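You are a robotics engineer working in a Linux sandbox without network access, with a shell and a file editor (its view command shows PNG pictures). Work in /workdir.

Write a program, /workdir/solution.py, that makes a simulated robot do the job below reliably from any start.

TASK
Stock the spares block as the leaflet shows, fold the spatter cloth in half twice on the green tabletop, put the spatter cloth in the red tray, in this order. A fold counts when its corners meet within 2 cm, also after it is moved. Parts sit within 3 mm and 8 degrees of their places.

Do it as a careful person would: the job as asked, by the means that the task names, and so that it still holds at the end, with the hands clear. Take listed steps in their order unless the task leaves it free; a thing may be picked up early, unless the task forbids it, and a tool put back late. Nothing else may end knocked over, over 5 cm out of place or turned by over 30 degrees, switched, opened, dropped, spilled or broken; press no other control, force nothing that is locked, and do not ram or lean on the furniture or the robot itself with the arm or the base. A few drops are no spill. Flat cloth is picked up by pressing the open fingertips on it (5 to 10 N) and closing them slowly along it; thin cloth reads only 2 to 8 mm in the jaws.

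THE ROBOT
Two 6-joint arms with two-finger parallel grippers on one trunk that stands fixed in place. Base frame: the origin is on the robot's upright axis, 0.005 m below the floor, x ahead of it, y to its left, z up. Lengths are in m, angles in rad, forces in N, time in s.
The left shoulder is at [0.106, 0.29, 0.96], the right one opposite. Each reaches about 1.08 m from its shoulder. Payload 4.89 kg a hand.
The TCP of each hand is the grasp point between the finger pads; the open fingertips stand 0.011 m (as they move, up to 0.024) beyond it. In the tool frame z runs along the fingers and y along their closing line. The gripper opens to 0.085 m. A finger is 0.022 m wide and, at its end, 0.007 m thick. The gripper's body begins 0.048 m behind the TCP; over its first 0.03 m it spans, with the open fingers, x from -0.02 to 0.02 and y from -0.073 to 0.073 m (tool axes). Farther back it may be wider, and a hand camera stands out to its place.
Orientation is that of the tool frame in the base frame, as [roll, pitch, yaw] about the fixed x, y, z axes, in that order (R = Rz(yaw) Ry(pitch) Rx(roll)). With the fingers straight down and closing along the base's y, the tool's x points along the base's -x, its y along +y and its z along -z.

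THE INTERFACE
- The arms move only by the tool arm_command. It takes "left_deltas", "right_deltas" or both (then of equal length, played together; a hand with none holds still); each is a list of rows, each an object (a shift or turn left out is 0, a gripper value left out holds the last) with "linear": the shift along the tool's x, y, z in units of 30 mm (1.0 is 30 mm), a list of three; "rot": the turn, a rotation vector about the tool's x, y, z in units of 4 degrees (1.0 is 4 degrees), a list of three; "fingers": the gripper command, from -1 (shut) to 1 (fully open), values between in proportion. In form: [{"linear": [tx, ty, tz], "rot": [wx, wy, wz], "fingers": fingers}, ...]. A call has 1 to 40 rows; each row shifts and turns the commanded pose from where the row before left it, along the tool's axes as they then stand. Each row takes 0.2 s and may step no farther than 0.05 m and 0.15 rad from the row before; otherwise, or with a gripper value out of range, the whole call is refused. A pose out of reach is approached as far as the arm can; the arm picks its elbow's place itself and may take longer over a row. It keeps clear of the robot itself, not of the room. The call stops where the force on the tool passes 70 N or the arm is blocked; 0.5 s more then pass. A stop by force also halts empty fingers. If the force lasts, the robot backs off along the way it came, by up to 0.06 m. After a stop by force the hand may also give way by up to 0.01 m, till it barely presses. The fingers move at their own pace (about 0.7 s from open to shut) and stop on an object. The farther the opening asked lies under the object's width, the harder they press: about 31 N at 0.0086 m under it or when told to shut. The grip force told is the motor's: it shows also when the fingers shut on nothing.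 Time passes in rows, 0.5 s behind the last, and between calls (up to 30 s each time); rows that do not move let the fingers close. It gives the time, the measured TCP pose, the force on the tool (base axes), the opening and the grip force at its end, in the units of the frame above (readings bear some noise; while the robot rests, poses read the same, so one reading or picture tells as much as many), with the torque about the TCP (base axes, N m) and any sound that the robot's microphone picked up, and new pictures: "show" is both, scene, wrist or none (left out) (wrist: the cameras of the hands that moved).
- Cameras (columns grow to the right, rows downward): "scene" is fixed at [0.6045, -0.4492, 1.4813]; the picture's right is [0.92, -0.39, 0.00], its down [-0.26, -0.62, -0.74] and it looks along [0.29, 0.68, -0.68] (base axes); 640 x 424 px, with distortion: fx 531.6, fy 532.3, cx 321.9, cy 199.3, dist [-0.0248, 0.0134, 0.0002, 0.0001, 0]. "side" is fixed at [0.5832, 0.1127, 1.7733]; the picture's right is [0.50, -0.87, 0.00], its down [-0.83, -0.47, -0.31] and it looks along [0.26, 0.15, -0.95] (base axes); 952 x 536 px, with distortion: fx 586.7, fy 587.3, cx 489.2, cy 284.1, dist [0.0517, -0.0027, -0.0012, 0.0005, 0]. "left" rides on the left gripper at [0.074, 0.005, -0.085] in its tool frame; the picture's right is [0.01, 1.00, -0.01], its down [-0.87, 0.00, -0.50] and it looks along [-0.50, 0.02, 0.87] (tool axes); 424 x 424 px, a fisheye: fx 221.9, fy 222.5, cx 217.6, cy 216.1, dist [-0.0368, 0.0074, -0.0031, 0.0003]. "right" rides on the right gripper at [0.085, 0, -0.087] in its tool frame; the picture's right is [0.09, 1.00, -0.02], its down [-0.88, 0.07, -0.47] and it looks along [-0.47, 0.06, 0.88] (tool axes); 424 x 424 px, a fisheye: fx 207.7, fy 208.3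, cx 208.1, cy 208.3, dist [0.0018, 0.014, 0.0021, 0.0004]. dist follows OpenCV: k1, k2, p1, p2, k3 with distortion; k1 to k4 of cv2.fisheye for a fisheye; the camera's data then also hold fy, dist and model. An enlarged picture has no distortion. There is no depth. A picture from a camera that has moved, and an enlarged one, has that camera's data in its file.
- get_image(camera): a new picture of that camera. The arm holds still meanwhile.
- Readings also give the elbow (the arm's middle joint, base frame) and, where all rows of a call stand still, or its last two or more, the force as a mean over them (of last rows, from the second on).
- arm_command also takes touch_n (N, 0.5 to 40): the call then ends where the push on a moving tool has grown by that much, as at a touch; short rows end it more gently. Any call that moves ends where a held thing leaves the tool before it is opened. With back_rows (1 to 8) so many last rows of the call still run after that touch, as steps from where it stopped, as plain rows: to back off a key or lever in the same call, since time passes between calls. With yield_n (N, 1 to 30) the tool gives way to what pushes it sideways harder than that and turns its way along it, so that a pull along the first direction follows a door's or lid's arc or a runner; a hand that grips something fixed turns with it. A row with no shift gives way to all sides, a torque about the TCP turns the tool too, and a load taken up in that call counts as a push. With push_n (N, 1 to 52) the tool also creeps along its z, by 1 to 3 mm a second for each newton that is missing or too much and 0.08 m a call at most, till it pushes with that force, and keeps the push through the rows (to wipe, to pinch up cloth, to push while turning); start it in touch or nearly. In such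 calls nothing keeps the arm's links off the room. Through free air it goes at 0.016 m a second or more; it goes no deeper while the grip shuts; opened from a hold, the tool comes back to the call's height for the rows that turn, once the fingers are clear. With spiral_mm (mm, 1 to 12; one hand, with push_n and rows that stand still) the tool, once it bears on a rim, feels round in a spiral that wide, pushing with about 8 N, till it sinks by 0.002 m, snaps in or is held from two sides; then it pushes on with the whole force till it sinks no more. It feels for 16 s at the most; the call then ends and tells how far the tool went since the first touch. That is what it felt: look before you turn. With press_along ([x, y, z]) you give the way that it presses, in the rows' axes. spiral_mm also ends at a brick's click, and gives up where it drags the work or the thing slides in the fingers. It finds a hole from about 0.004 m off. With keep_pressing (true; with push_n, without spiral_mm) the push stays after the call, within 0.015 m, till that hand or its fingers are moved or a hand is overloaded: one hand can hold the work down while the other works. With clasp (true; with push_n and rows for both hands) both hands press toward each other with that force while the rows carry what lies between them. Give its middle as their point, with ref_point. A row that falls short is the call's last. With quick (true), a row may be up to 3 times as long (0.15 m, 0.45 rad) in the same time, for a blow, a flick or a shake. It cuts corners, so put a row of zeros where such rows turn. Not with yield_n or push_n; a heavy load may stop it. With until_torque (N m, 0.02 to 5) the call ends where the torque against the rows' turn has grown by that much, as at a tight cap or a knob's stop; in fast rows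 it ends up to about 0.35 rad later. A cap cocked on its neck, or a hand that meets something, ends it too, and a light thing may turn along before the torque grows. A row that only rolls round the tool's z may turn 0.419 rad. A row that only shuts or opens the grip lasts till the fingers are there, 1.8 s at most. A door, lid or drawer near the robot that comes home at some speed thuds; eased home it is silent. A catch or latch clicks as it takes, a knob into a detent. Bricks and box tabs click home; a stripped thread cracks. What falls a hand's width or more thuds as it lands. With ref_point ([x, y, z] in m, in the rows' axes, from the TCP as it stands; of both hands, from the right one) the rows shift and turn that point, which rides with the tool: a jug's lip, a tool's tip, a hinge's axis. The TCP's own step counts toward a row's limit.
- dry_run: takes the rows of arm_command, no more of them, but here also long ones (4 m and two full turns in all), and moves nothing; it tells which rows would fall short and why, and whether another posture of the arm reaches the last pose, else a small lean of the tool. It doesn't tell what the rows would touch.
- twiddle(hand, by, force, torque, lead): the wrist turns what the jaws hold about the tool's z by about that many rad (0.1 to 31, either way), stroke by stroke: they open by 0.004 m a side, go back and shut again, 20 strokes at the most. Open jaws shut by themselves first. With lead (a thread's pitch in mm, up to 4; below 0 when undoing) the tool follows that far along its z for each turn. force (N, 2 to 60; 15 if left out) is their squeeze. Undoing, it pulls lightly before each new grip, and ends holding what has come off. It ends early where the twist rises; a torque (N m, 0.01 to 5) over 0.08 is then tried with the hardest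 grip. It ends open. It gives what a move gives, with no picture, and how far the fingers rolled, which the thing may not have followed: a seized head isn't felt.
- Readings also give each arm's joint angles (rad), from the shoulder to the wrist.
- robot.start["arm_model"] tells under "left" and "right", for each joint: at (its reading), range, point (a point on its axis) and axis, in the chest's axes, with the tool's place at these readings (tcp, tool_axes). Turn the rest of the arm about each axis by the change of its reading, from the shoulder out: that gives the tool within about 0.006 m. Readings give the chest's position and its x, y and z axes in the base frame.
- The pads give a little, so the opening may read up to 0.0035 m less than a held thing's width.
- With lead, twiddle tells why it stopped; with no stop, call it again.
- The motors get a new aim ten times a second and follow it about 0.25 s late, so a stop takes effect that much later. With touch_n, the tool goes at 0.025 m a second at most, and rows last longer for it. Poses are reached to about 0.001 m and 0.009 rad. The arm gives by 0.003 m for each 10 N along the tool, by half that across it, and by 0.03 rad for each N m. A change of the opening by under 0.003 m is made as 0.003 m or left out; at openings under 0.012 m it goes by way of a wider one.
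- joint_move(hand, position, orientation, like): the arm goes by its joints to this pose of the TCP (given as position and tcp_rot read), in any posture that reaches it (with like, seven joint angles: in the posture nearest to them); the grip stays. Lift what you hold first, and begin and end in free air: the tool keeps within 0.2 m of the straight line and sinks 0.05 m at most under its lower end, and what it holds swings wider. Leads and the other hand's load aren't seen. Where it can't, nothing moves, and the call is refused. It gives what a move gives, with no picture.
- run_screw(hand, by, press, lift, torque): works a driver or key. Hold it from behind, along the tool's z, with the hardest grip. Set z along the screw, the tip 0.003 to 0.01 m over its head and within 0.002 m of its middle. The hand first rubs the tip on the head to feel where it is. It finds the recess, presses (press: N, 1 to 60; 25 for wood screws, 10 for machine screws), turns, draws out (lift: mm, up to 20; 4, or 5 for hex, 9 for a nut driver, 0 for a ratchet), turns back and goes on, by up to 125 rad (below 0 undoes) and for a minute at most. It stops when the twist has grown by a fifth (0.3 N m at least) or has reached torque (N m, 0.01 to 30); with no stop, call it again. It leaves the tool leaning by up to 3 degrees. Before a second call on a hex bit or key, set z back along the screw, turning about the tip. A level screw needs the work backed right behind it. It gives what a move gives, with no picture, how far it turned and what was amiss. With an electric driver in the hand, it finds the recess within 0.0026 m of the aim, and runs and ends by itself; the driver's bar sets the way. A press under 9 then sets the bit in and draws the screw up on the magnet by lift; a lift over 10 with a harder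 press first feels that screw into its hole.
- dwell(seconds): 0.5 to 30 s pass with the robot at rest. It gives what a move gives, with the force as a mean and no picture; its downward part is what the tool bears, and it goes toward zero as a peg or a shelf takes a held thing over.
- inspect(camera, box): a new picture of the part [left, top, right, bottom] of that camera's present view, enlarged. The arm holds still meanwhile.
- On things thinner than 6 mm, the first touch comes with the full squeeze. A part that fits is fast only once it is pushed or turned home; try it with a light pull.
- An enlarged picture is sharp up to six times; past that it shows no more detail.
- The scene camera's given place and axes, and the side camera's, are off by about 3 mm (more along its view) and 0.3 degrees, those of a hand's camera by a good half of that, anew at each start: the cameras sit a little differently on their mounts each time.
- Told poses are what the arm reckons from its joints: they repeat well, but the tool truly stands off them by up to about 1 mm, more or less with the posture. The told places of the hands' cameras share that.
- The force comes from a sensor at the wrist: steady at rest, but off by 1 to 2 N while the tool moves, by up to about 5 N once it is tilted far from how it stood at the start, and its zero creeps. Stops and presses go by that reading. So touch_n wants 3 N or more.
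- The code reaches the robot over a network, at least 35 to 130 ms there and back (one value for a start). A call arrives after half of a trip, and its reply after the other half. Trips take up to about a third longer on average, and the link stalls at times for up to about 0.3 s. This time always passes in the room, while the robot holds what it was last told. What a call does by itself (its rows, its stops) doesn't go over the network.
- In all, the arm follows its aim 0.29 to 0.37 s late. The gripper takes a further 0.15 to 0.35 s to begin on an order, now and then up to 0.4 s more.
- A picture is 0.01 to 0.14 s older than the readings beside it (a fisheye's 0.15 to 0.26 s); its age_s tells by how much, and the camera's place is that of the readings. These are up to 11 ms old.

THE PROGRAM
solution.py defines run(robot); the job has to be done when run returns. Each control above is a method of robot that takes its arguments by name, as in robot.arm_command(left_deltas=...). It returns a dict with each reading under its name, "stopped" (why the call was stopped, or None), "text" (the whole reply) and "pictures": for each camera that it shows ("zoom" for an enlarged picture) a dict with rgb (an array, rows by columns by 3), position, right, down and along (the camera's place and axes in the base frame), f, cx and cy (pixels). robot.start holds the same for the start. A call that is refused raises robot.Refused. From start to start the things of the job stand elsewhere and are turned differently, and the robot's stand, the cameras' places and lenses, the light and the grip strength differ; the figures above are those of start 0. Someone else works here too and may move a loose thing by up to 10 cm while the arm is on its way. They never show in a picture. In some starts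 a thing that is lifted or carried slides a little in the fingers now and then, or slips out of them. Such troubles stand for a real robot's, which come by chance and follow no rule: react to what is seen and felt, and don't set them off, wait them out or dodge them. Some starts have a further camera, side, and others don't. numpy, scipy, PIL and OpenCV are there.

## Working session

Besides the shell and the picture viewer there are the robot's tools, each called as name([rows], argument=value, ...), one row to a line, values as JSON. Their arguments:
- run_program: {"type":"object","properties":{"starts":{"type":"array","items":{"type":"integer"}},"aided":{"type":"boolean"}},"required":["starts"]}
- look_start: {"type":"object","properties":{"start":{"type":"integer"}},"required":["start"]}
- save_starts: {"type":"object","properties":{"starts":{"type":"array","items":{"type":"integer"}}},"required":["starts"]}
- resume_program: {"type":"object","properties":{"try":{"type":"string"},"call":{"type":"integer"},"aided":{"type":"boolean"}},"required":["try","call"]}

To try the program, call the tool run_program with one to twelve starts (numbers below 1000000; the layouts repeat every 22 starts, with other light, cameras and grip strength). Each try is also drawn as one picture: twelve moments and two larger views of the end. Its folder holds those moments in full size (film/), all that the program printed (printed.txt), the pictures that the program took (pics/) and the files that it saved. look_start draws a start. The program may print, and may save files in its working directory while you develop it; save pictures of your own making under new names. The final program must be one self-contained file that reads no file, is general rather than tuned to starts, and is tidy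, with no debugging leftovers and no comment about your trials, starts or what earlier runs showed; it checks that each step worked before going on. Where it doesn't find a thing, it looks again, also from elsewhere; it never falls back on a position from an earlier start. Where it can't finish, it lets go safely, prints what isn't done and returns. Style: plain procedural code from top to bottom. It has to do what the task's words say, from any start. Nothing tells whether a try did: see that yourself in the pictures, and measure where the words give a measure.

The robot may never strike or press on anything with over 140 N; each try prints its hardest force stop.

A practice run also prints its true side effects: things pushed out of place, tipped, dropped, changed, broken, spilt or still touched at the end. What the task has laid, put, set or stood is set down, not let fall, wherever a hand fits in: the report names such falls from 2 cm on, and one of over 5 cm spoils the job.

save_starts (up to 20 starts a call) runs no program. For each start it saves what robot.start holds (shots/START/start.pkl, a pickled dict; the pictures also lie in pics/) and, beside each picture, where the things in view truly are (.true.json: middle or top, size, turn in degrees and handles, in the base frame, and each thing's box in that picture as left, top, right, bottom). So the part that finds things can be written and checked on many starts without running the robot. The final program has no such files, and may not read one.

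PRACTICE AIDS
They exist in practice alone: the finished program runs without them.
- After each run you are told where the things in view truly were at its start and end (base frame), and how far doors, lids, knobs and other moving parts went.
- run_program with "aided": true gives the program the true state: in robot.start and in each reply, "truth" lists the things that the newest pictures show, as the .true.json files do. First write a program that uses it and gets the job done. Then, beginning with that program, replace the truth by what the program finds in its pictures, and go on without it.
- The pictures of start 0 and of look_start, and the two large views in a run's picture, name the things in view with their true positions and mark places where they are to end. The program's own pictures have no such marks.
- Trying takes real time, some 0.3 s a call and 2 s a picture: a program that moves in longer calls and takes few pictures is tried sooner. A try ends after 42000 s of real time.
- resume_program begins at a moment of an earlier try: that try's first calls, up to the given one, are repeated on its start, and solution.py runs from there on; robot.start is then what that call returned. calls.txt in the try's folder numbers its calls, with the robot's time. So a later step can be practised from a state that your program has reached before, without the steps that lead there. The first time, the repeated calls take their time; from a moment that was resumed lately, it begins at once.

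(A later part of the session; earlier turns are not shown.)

View /workdir/tmp/m.png

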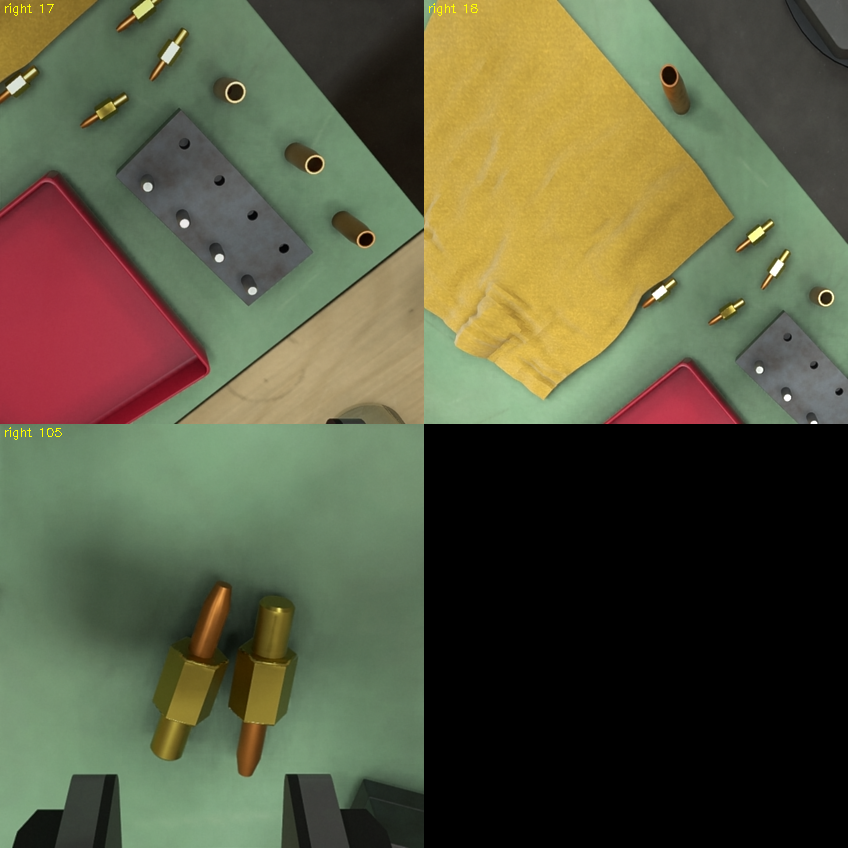

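```bash
cd /workdir; cat mk; ls src tmp | head -120
```

```text
#!/bin/bash
cd /workdir; cat src/a_base.py src/c_plan.py src/d_see.py src/e_survey.py src/f_parts.py $(ls src/[gh]_*.py 2>/dev/null) src/dev.py $(for x in "$@"; do echo src/$x.py; done) > solution.py && python -c "import solution"
src:
a_base.py
c_plan.py
d_see.py
dev.py
dev2.py
e_survey.py
f_parts.py
g_cloth.py
h_run.py
x1.py
x10.py
x11.py
x12.py
x13.py
x14.py
x15.py
x16.py
x17.py
x18.py
x19.py
x2.py
x20.py
x21.py
x22.py
x23.py
x3.py
x4.py
x5.py
x6.py
x7.py
x8.py
x9.py
xc.py
xf.py
xs.py

tmp:
cols.py
env.py
g_cloth_043.py
g_cloth_pin.py
g_cloth_pinch.py
g_cloth_pull.py
g_cloth_turn.py
ims.pkl
kin.py
kin2.py
kin3.py
lay.py
lay2.py
m.png
m2.png
mont.py
mounts.pkl
plantest.py
q1.py
q2.py
r1.py
r10.py
r11.py
r12.py
r13.py
r14.py
r15.py
r16.py
r2.py
r3.py
r4.py
r5.py
r6.py
r7.py
r8.py
r9.py
rec.py
state.py
t1.py
t2.py
t3.py
t4.py
t5.py
t6.py
t7.py
tri.py
tri2.py
truth.py
tx.py
```

```bash
cd /workdir; cat src/d_see.py
```

```text
# ---------------------------------------------------------------- reading pictures

# The tones of a green tabletop, until they are measured for a camera.
USUAL_GREEN = np.array([-0.15, -0.15, 4.7])


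def grid(centre, reach, pitch):
    """The points of a level square, rows along x and columns along y."""
    steps = np.arange(-round(reach / pitch), round(reach / pitch) + 1) * pitch
    return np.asarray(centre) + np.dstack([*np.meshgrid(steps, steps, indexing="ij"), np.zeros((len(steps),) * 2)])


def sample(picture, image, points):
    """The values of an image that belongs to a picture, at a two-dimensional array of points."""
    pixels = np.clip(project(picture, points), -5, 5000).astype(np.float32)
    return cv2.remap(image, pixels[..., 0], pixels[..., 1], cv2.INTER_LINEAR)


def cover(mask, picture, points, value):
    """Paint what a convex thing covers in a picture."""
    points = points[(points - picture["position"]) @ picture["along"] > 0.01]
    if len(points) > 2:
        cv2.fillConvexPoly(mask, cv2.convexHull(np.int32(np.clip(project(picture, points), -3e4, 3e4))), value)


def unhidden(picture):
    """One where a picture is not covered by fingers, else zero."""
    mask = np.ones(picture["rgb"].shape[:2], np.float32)
    for (p, R), width in picture["hands"].values():
        for low, high in list(zip(*hand_boxes(width)))[:7]:
            corners = np.array(np.meshgrid(*zip(low - 0.002, high + 0.002))).reshape(3, -1).T
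            for side in (1, -1):
                cover(mask, picture, p + corners * [1, side, 1] @ R.T, 0)
    return mask


def tones(rgb, blur=0.8):
    """Red against green, blue against green and lightness, as logarithms."""
    r, g, b = np.moveaxis(np.log(cv2.GaussianBlur(np.float32(rgb), (0, 0), blur) + 6), -1, 0)
    return np.dstack([r - g, b - g, (r + g + b) / 3])


def top_view(picture, points, blur=0.8):
    """Red, blue and lightness against the green tabletop at the points of a grid, and where they are seen."""
    against = tones(sample(picture, picture["rgb"], points), blur) - S["green"].get(picture["camera"], USUAL_GREEN)
    seen = ndimage.binary_erosion(sample(picture, unhidden(picture), points) > 0.99, iterations=2, border_value=1)
    return (*np.moveaxis(against, -1, 0), seen)


def ramp(value, low, high):
    return np.float32(np.clip((value - low) / (high - low), 0, 1))


def patches(mask, opening=1):
    """The connected parts of a mask without its thin bits, largest first."""
    labels, count = ndimage.label(ndimage.binary_opening(mask, iterations=opening))
    sizes = np.bincount(labels.ravel(), minlength=count + 1)[1:]
    return [labels == index + 1 for index in np.argsort(-sizes)[:6]]


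def rectangle(points):
    """The corners of the least rectangle round level points."""
    corners = cv2.boxPoints(cv2.minAreaRect(np.float32(points[:, :2] * 1000))) / 1000
    return np.column_stack([corners, np.full(4, points[0, 2])])


def depth_in(outline, point):
    """How far a point lies inside a level polygon; negative outside."""
    return cv2.pointPolygonTest(np.float32(outline[:, :2]), (float(point[0]), float(point[1])), True)


def edge_map(picture, blur):
    """The structure tensor of the colour gradient, scaled so that any clear edge has a strength near one."""
    image = cv2.GaussianBlur(tones(picture["rgb"], 0.3) * np.float32([1, 1, 0.35]), (0, 0), blur)
    gx, gy = (cv2.Sobel(image, cv2.CV_32F, *order) / 8 for order in ((1, 0), (0, 1)))
    tensor = np.dstack([(gx * gx).sum(2), (gx * gy).sum(2), (gy * gy).sum(2)])
    strength = np.sqrt(tensor[..., 0] + tensor[..., 2])
    ceiling = cv2.dilate(strength, np.ones((2 * math.ceil(1.5 * blur) + 1,) * 2)) + 3 * np.median(strength) + 0.01 / blur
    return tensor * (unhidden(picture) / ceiling ** 2)[..., None]


def edge_support(picture, edges, points, tangents):
    """For contour points (candidates by points), how well the picture has an edge along each."""
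    xx, xy, yy = np.moveaxis(sample(picture, edges, points), -1, 0)
    tx, ty = np.moveaxis(project(picture, points + 0.0005 * tangents) - project(picture, points), -1, 0)
    length = tx * tx + ty * ty + 1e-9
    crosswise = np.abs(xx * ty * ty - 2 * xy * tx * ty + yy * tx * tx) / length
    return np.sqrt(crosswise) - 0.5 * np.sqrt(np.abs(xx + yy - crosswise))


def fit_contour(picture, contour, pivot, spread, share):
    """Shift (x, y), turn and scale a contour about a pivot onto a picture's edges: that change and its support.

    The support drops where less than the given share of the contour is in view.
    """
    points, tangents, weights = contour
    shown = weights * sample(picture, unhidden(picture), points[None])[0]
    weights = shown / max(shown.sum(), share * weights.sum())
    pixel = 0.001 / np.linalg.norm(np.diff(project(picture, [pivot, pivot + 0.001 * picture["right"]]), axis=0))
    draws = np.random.default_rng(0).standard_normal((14, 260, 4))
    best, shape, maps = np.zeros(4), np.diag(np.square(spread)), {}
    for draw in draws:
        changes = best + np.vstack([draw, np.zeros(4)]) @ np.linalg.cholesky(shape + 1e-14 * np.eye(4)).T
        blur = float(np.clip(round(math.sqrt(shape[0, 0] + shape[1, 1]) / pixel / 2.5), 1, 5))
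        if blur not in maps:
            maps[blur] = edge_map(picture, blur)
        turns = Rotation.from_rotvec(np.outer(changes[:, 2], UP)).as_matrix().transpose(0, 2, 1)
        moved = pivot + (points - pivot) @ turns * (1 + changes[:, 3, None, None])
        moved[..., :2] += changes[:, None, :2]
        support = edge_support(picture, maps[blur], moved, tangents @ turns) @ weights
        elite = changes[np.argsort(-support)[:12]]
        best, shape = elite[0], 0.7 * np.cov(elite.T) + 0.1 * shape
    return best, support.max()


def circle(centre, axis, radius, count=20):
    """Points of a circle, their tangents and their outward directions."""
    a = unit(cross(axis, UP if abs(axis[2]) < 0.9 else heading(0)))
    angles = np.arange(count) * 2 * math.pi / count
    outward = np.outer(np.cos(angles), a) + np.outer(np.sin(angles), cross(axis, a))
    return centre + radius * S["scale"] * outward, np.cross(axis, outward), outward


def line(a, b, count):
    return np.linspace(a, b, 2 * count + 1)[1::2], np.tile(unit(b - a), (count, 1))


def joined(pieces):
    """One contour (points, tangents, weights) from pieces (points, tangents, weight)."""
    return (np.vstack([piece[0] for piece in pieces]), np.vstack([piece[1] for piece in pieces]),
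            np.concatenate([np.full(len(piece[0]), float(piece[2])) for piece in pieces]))


def hexagon_pieces(part, toward):
    """The edges that show of a contact tip's hexagon."""
    (low, radius), (high, _) = TIP["outline"][2:4]
    low, high = along_part(part, low), along_part(part, high)
    corners = circle(np.zeros(3), part["axis"], radius, 6)[0]
    shown = (corners + np.roll(corners, 1, 0)) @ toward > 0
    pieces = [(*line(low + corner, high + corner, 7), 1) for corner in corners[shown | np.roll(shown, -1)]]
    for end, facing in ((low, -toward @ part["axis"]), (high, toward @ part["axis"])):
        pieces += [(*line(end + corners[k - 1], end + corners[k], 3), 1) for k in range(6) if shown[k] or facing > 0.3]
    return pieces


def part_contour(part, eye):
    """The edges of a part that show from a viewpoint: its flanks, shoulders and ends."""
    outline, axis = part["kind"]["outline"], part["axis"]
    toward = unit(eye - along_part(part, outline[-1, 0] / 2))
    side, facing = unit(cross(axis, toward)) * S["scale"], toward @ axis
    closed = np.vstack([(0, 0), outline, (outline[-1, 0], 0)])
    steps, pieces = list(zip(closed, closed[1:])), []
    if part["kind"] is TIP:
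        steps, pieces = steps[:0 if standing(part) else 2] + steps[5:], hexagon_pieces(part, toward)
    for (h0, r0), (h1, r1) in steps:
        a, b = along_part(part, h0), along_part(part, h1)
        if h1 - h0 > 0.001:
            count = round((h1 - h0) * math.sqrt(1 - facing ** 2) / 0.002)
            pieces += [(*line(a + sign * r0 * side, b + sign * r1 * side, count), 1) for sign in (1, -1)]
        else:
            points, tangents, outward = circle(a, axis, max(r0, r1))
            shown = (outward @ toward > 0.1 * math.sqrt(1 - facing ** 2)) | (np.sign(r0 - r1) * facing > 0.4)
            pieces.append((points[shown], tangents[shown], 150 * max(r0, r1)))
    if part["kind"] is NOZZLE and facing > 0.5:
        pieces.append((*circle(along_part(part, outline[-1, 0]), axis, NOZZLE_MOUTH)[:2], 2))
    return joined(pieces)


def block_contour():
    """The edges of the block: its top face, the empty holes and the bare pegs, or the nozzles on them."""
    corners = block_outline()
    pieces = [(*line(a, b, round(np.linalg.norm(b - a) / 0.006)), 1) for a, b in zip(corners, np.roll(corners, 1, 0))]
    for index, (hole, peg) in enumerate(zip(seats(TIP), seats(NOZZLE, PEG_TOP))):
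        if (TIP["name"], index) not in S["seated"]:
            pieces.append((*circle(hole, UP, HOLE_RADIUS, 14)[:2], 2.5))
        if (NOZZLE["name"], index) not in S["seated"]:
            pieces.append((*circle(peg, UP, PEG_RADIUS, 10)[:2], 1))
    return joined(pieces)


def block_outline(height=BLOCK_HEIGHT):
    return on_block(np.array([-1, 1, 1, -1]) * BLOCK_LENGTH / 2, np.array([-1, -1, 1, 1]) * BLOCK_WIDTH / 2, height)


# ---------------------------------------------------------------- finding the block and the parts

def refit_block(picture, spread, pivot=None):
    """The block's place and scale that suit a picture best, near the present ones, and their support."""
    middle = on_block(0.0, 0.0, 0.0)
    pivot = middle if pivot is None else at_height(pivot, middle[2])
    change, support = fit_contour(picture, block_contour(), pivot, spread, 0.25)
    middle = pivot + turn(UP, change[2]) @ (middle - pivot)
    return (*(middle[:2] + change[:2]), S["block"][2] + change[2]), S["scale"] * (1 + change[3]), support


def best_matches(image, shapes, band):
    """For each pixel, how well the best of the shapes covers bright pixels with dark ones round it, and which."""
    scores = []
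    for shape in shapes:
        rim = ndimage.binary_dilation(shape, iterations=band) & ~ndimage.binary_dilation(shape)
        scores.append(cv2.filter2D(image, -1, np.float32(shape / shape.sum() - rim / rim.sum())))
    return np.max(scores, 0), np.argmax(scores, 0)


def find_block(picture, centre):
    """Search a wide picture for the grey block; gives up to three places (x, y, yaw), each good for either way round."""
    points = grid(at_height(centre, S["top"] + BLOCK_HEIGHT), 0.45, 0.003)
    red, blue, light, seen = top_view(picture, points)
    grey = ramp(np.minimum(red, blue + 0.04), 0.03, 0.1) * ramp(red - blue, 0.3, 0.2) * ramp(light, 0.3, 0.1)
    grey *= seen & (points @ S["inward"] > S["front"] + 0.004)
    offsets, angles = grid(np.zeros(3), 0.11, 0.003), np.arange(36) * math.pi / 36
    score, which = best_matches(grey, [(abs(offsets @ heading(angle)) < BLOCK_LENGTH * S["scale"] / 2)
                                       & (abs(offsets @ heading(angle + math.pi / 2)) < BLOCK_WIDTH * S["scale"] / 2)
                                       for angle in angles], 5)
    return [(*points[at][:2], angles[which[at]]) for at in peaks(score, 20, 0.3)[:3]]


def peaks(score, apart, least):
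    found = np.argwhere((score == ndimage.maximum_filter(score, 2 * apart + 1)) & (score > least))
    return sorted(map(tuple, found), key=lambda at: -score[at])


def refit_part(picture, part, spread=0.002):
    """A part as it suits a picture best near its present place, with its support."""
    pivot = along_part(part, part["kind"]["waist"])
    twist = 0.3 * (part["kind"] is TIP) if standing(part) else 0.1
    change, support = fit_contour(picture, part_contour(part, picture["position"]), pivot, (spread, spread, twist, 0), 0.85)
    swing = turn(UP, change[2])
    return dict(part, foot=pivot + [*change[:2], 0] + swing @ (part["foot"] - pivot), axis=swing @ part["axis"],
                support=support)


def standing_candidates(picture, centre, reach, level):
    """Upright nozzles, by the coppery or glaring ring round their dark mouths."""
    height = NOZZLE["outline"][-1, 0] * S["scale"]
    points = grid(at_height(centre, level + height), reach, 0.0008)
    red, blue, light, seen = top_view(picture, points, 0.6)

    def round_about(image, radius):
        return np.array([np.roll(image, np.rint(-radius * S["scale"] / 0.0008 * way[:2]).astype(int), (0, 1))
                         for way in level_directions(12)])

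    step = np.sort(round_about(light, NOZZLE_MOUTH + 0.0008) - round_about(light, NOZZLE_MOUTH - 0.0016), 0)[1]
    metal = np.maximum(red - blue - 0.15, light - 0.3)
    score = step * seen * (np.sort(round_about(metal, NOZZLE_MOUTH + 0.0008), 0)[4] > 0)
    return [{"kind": NOZZLE, "foot": points[at] - height * UP, "axis": UP} for at in peaks(score, 8, 0.1)[:10]]


def lying_candidates(picture, centre, reach, level, kind):
    """Lying parts of a kind, by their outlines in the colours of copper and brass."""
    points = grid(at_height(centre, level + kind["rest"] * S["scale"]), reach, 0.001)
    red, blue, light, seen = top_view(picture, points)
    rgb = sample(picture, picture["rgb"], points)
    rgb = rgb[tuple(ndimage.distance_transform_edt(~seen, return_distances=False, return_indices=True))]
    unlike = np.linalg.norm((tones(rgb) - tones(cv2.medianBlur(rgb, 61))) * [1, 1, 0.5], axis=2)
    metal = ramp(unlike, 0.12, 0.3) * np.maximum(ramp(red - blue, 0.2, 0.4), ramp(light, 0.4, 0.6)) * seen
    offsets, ways = grid(np.zeros(3), 0.038, 0.001) / S["scale"], level_directions(32)
    shapes = [abs(offsets @ cross(UP, way)) < np.interp(offsets @ way + kind["waist"], *kind["outline"].T, 0, 0)
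              for way in ways]
    score, which = best_matches(np.float32(metal), shapes, 5)
    return [lying_part(kind, points[at], sign * ways[which[at]], level, shift * (kind["outline"][-1, 0] - 2 * kind["waist"]))
            for at in peaks(score, 8, 0.45 if kind is TIP else 0.55)[:8] for sign, shift in ((1, 0), (-1, -1))]


def part_shade(picture, part):
    """The pixels that a part covers."""
    mask = np.zeros(picture["rgb"].shape[:2], np.uint8)
    cover(mask, picture, np.vstack([circle(along_part(part, h), part["axis"], r)[0] for h, r in part["kind"]["outline"]]), 1)
    return mask > 0


def find_parts(picture, centre, reach, level):
    """The loose parts that stand or lie at a level round a point, each with the support that its edges have."""
    taken = np.zeros(picture["rgb"].shape[:2], np.uint8)
    for a, b in zip(S["tray"], np.roll(S["tray"], 1, 0)):
        cover(taken, picture, np.array([at_height(end + 0.004 * way, S["top"] + height) for end in (a, b)
                                        for way in level_directions(6) for height in (0, TRAY_RIM)]), 1)
    for part in S["seated"].values():
        taken |= part_shade(picture, part)
    candidates = (standing_candidates(picture, centre, reach, level)
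                  + [part for kind in KINDS for part in lying_candidates(picture, centre, reach, level, kind)])

    def is_free(part):
        shade = part_shade(picture, part)
        return shade.any() and taken[shade].mean() < 0.45

    parts = []
    for part in sorted((refit_part(picture, part) for part in candidates if is_free(part)), key=lambda p: -p["support"]):
        if part["support"] > LEAST_SUPPORT and is_free(part):
            taken |= part_shade(picture, part)
            parts.append(part)
    return parts


def update_block(picture, spread, least=LEAST_SUPPORT, pivot=None):
    """Take the block's place from a picture if it shows the block near the present one."""
    block, scale, support = refit_block(picture, spread, pivot)
    if support > least:
        S["block"], S["scale"] = block, scale
        S["seated"] = {(name, index): seated_part(part["kind"], index) for (name, index), part in S["seated"].items()}
    return support > least


def search_block(picture, places, resize):
    """Take the best of some rough places of the block if the picture bears it out.

    The holes and pegs tell which way round an empty block stands; a stocked one is taken not to have turned about.
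    """
    before, spread, fits = S["block"], (0.004, 0.004, 0.04, resize), []
    for x, y, yaw in places:
        for way in (yaw, yaw + math.pi):
            if not S["seated"] or math.cos(way - before[2]) > 0:
                S["block"] = (x, y, way)
                fits.append(refit_block(picture, spread))
    S["block"] = max(fits, key=lambda fit: fit[2], default=(before,))[0]
    if fits and update_block(picture, spread, 0.33):
        return True
    S["block"] = before
    return False


def check_seat(picture, kind, index):
    """Note whether a picture shows a part upright and home on its seat."""
    part = seated_part(kind, index)
    seen = refit_part(picture, part, 0.0012)
    S["seated"].pop((kind["name"], index), None)
    if seen["support"] > 0.33 and np.linalg.norm(seen["foot"] - part["foot"]) < 0.004:
        S["seated"][kind["name"], index] = part
    return (kind["name"], index) in S["seated"]


# ---------------------------------------------------------------- finding the tray, the table and the cloth

def find_tray(picture, centre, reach):
    """The area that shows of the red tray and its corners, or no area and None."""
    mask = True
    for height in (TRAY_RIM, 0):
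        points = grid(at_height(centre, S["top"] + height), reach, 0.003)
        red, blue, light, seen = top_view(picture, points)
        mask = mask & seen & (red > 0.72) & (red + blue > 0.4) & (light > -1.6)
    for patch in patches(mask, 2):
        corners = rectangle(points[patch])
        sides, area = np.linalg.norm(corners[1:3] - corners[:2], axis=1), patch.sum() * 0.003 ** 2
        if sides.max() < 0.3 and area > 0.008:
            return area, corners
    return 0.0, None


def measure_green(picture, centre):
    """Note the tones of the tabletop round a point as this camera gives them, unless they are known."""
    if picture["camera"] not in S["green"]:
        *tone, seen = top_view(picture, grid(at_height(centre, S["top"]), 0.26, 0.004))
        tone = np.dstack(tone)[seen]
        tone = tone[tone[:, 2] > np.percentile(tone[:, 2], 60) - 0.6]
        cast = tone[:, :2].max(1)
        S["green"][picture["camera"]] = USUAL_GREEN + np.median(tone[cast <= np.percentile(cast, 30)], 0)


def find_table(picture):
    """Note the green tabletop's front edge and how far it goes to either side."""
    points = grid(at_height(S["tray"].mean(0), S["top"]), 0.8, 0.004)
    red, blue, light, seen = top_view(picture, points, 1.0)
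    for green in patches(seen & (abs(red) < 0.085) & (abs(blue) < 0.13) & (light > -0.55), 2)[:1]:
        rim = points[green & ~ndimage.binary_erosion(green) & ndimage.binary_erosion(seen, iterations=3)]
        depths = rim @ np.array([heading(bearing(S["tray"].mean(0)) + a) for a in np.arange(-1, 1, 0.005)]).T
        on_edge = depths < depths.min(0, initial=9) + 0.008
        edge = rim[on_edge[:, on_edge.sum(0).argmax()]]
        if len(edge) > 50:
            along = cv2.fitLine(np.float32(edge[:, :2] * 1000), cv2.DIST_HUBER, 0, 0.01, 0.001)[:2, 0]
            inward = cross(at_height(along, 0), UP)
            S["inward"] = inward * np.sign(inward @ edge[0])
            S["leftward"] = cross(UP, S["inward"])
            S["front"] = np.median(edge @ S["inward"])
            right, left = np.percentile(rim @ S["leftward"], (1, 97))
            S["ends"] = (min(right, S.get("ends", [right])[0]), left)
            return True
    return False


def edge_error(picture, outline):
    """How far behind its known place a picture shows the table's front edge beside the cloth."""
    side = outline.mean(0) @ S["leftward"]
    points, tangents = line(on_table(0, side - 0.24), on_table(0, side + 0.24), 120)
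    bare = [depth_in(outline, point) < -0.02 for point in points]
    shifts = np.arange(-0.012, 0.012, 0.0003)
    points = points + shifts[:, None, None] * S["inward"]
    support = edge_support(picture, edge_map(picture, 1.0), points, tangents) @ bare / max(sum(bare), 40)
    return shifts[support.argmax()] if depth_behind_edge(picture["position"]) > 0 and support.max() > 0.3 else 0.0


def cloth_points(picture, centre, reach, pitch=0.002):
    """The points of the table's level round a place that the cloth covers in a picture, or None."""
    points = grid(at_height(centre, S["top"] + 0.003), reach, pitch)
    measure_green(picture, centre)
    red, blue, light, seen = top_view(picture, points)
    mask = seen & (red - blue > 0.42) & (red > 0.17) & (red + blue < 0.5) & (light > -1.3)
    mask &= (points @ S["leftward"] < S["ends"][1] - 0.03) & (depth_behind_edge(points) > -0.08)
    margin = round(0.009 / pitch)
    for patch in patches(mask, margin)[:1]:
        if patch.sum() * pitch ** 2 > 0.002:
            return points[ndimage.binary_dilation(patch, iterations=margin, mask=mask)]
    return None


def cloth_shape(points, ahead):
    """The rectangle round the cloth, taken along its side nearest to a direction, and the cloth's corners in it."""
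    box = rectangle(points)
    sides = box - np.roll(box, 1, 0)
    ahead = max(map(unit, sides), key=lambda side: side @ ahead)
    left = cross(UP, ahead)
    length, width, outline = abs(sides @ ahead).max(), abs(sides @ left).max(), hull(points)
    return {"centre": at_height(box.mean(0), S["top"]), "ahead": ahead, "length": length, "width": width,
            "fill": cv2.contourArea(np.float32(outline[:, :2])) / (length * width), "outline": outline, "points": points}


def cloth_corner(points, u, v):
    """Where the two sides of the cloth meet that face in two directions."""
    close = points[np.linalg.norm(points - points[np.argmax(points @ (u + v))], axis=1) < 0.012]
    return at_height(u * (close @ u).max() + v * (close @ v).max(), S["top"])


def edge_between(left, right):
    """The middle of the cloth's edge between two corners, the direction from it away from the robot, and its length."""
    return (left + right) / 2, cross(unit(left - right), UP), np.linalg.norm(left - right)


def near_edge(shape):
    return edge_between(*(cloth_corner(shape["points"], sign * cross(UP, shape["ahead"]), -shape["ahead"]) for sign in (1, -1)))


def clutter(picture, centre):
    """The points round a place on the table that things other than the cloth cover."""
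    points = grid(at_height(centre, S["top"]), 0.36, 0.004)
    red, blue, light, seen = top_view(picture, points)
    other = seen & ((blue > 0.15) | (red > 0.7)) & (depth_behind_edge(points) > 0.01)
    return np.vstack([points[ndimage.binary_opening(other, iterations=2)], obstacles(on_block(0.0, 0.0, 0.0))[:, :3]])


def hull(points):
    return points[cv2.convexHull(np.float32(points[:, :2]), returnPoints=False)[:, 0]]
```

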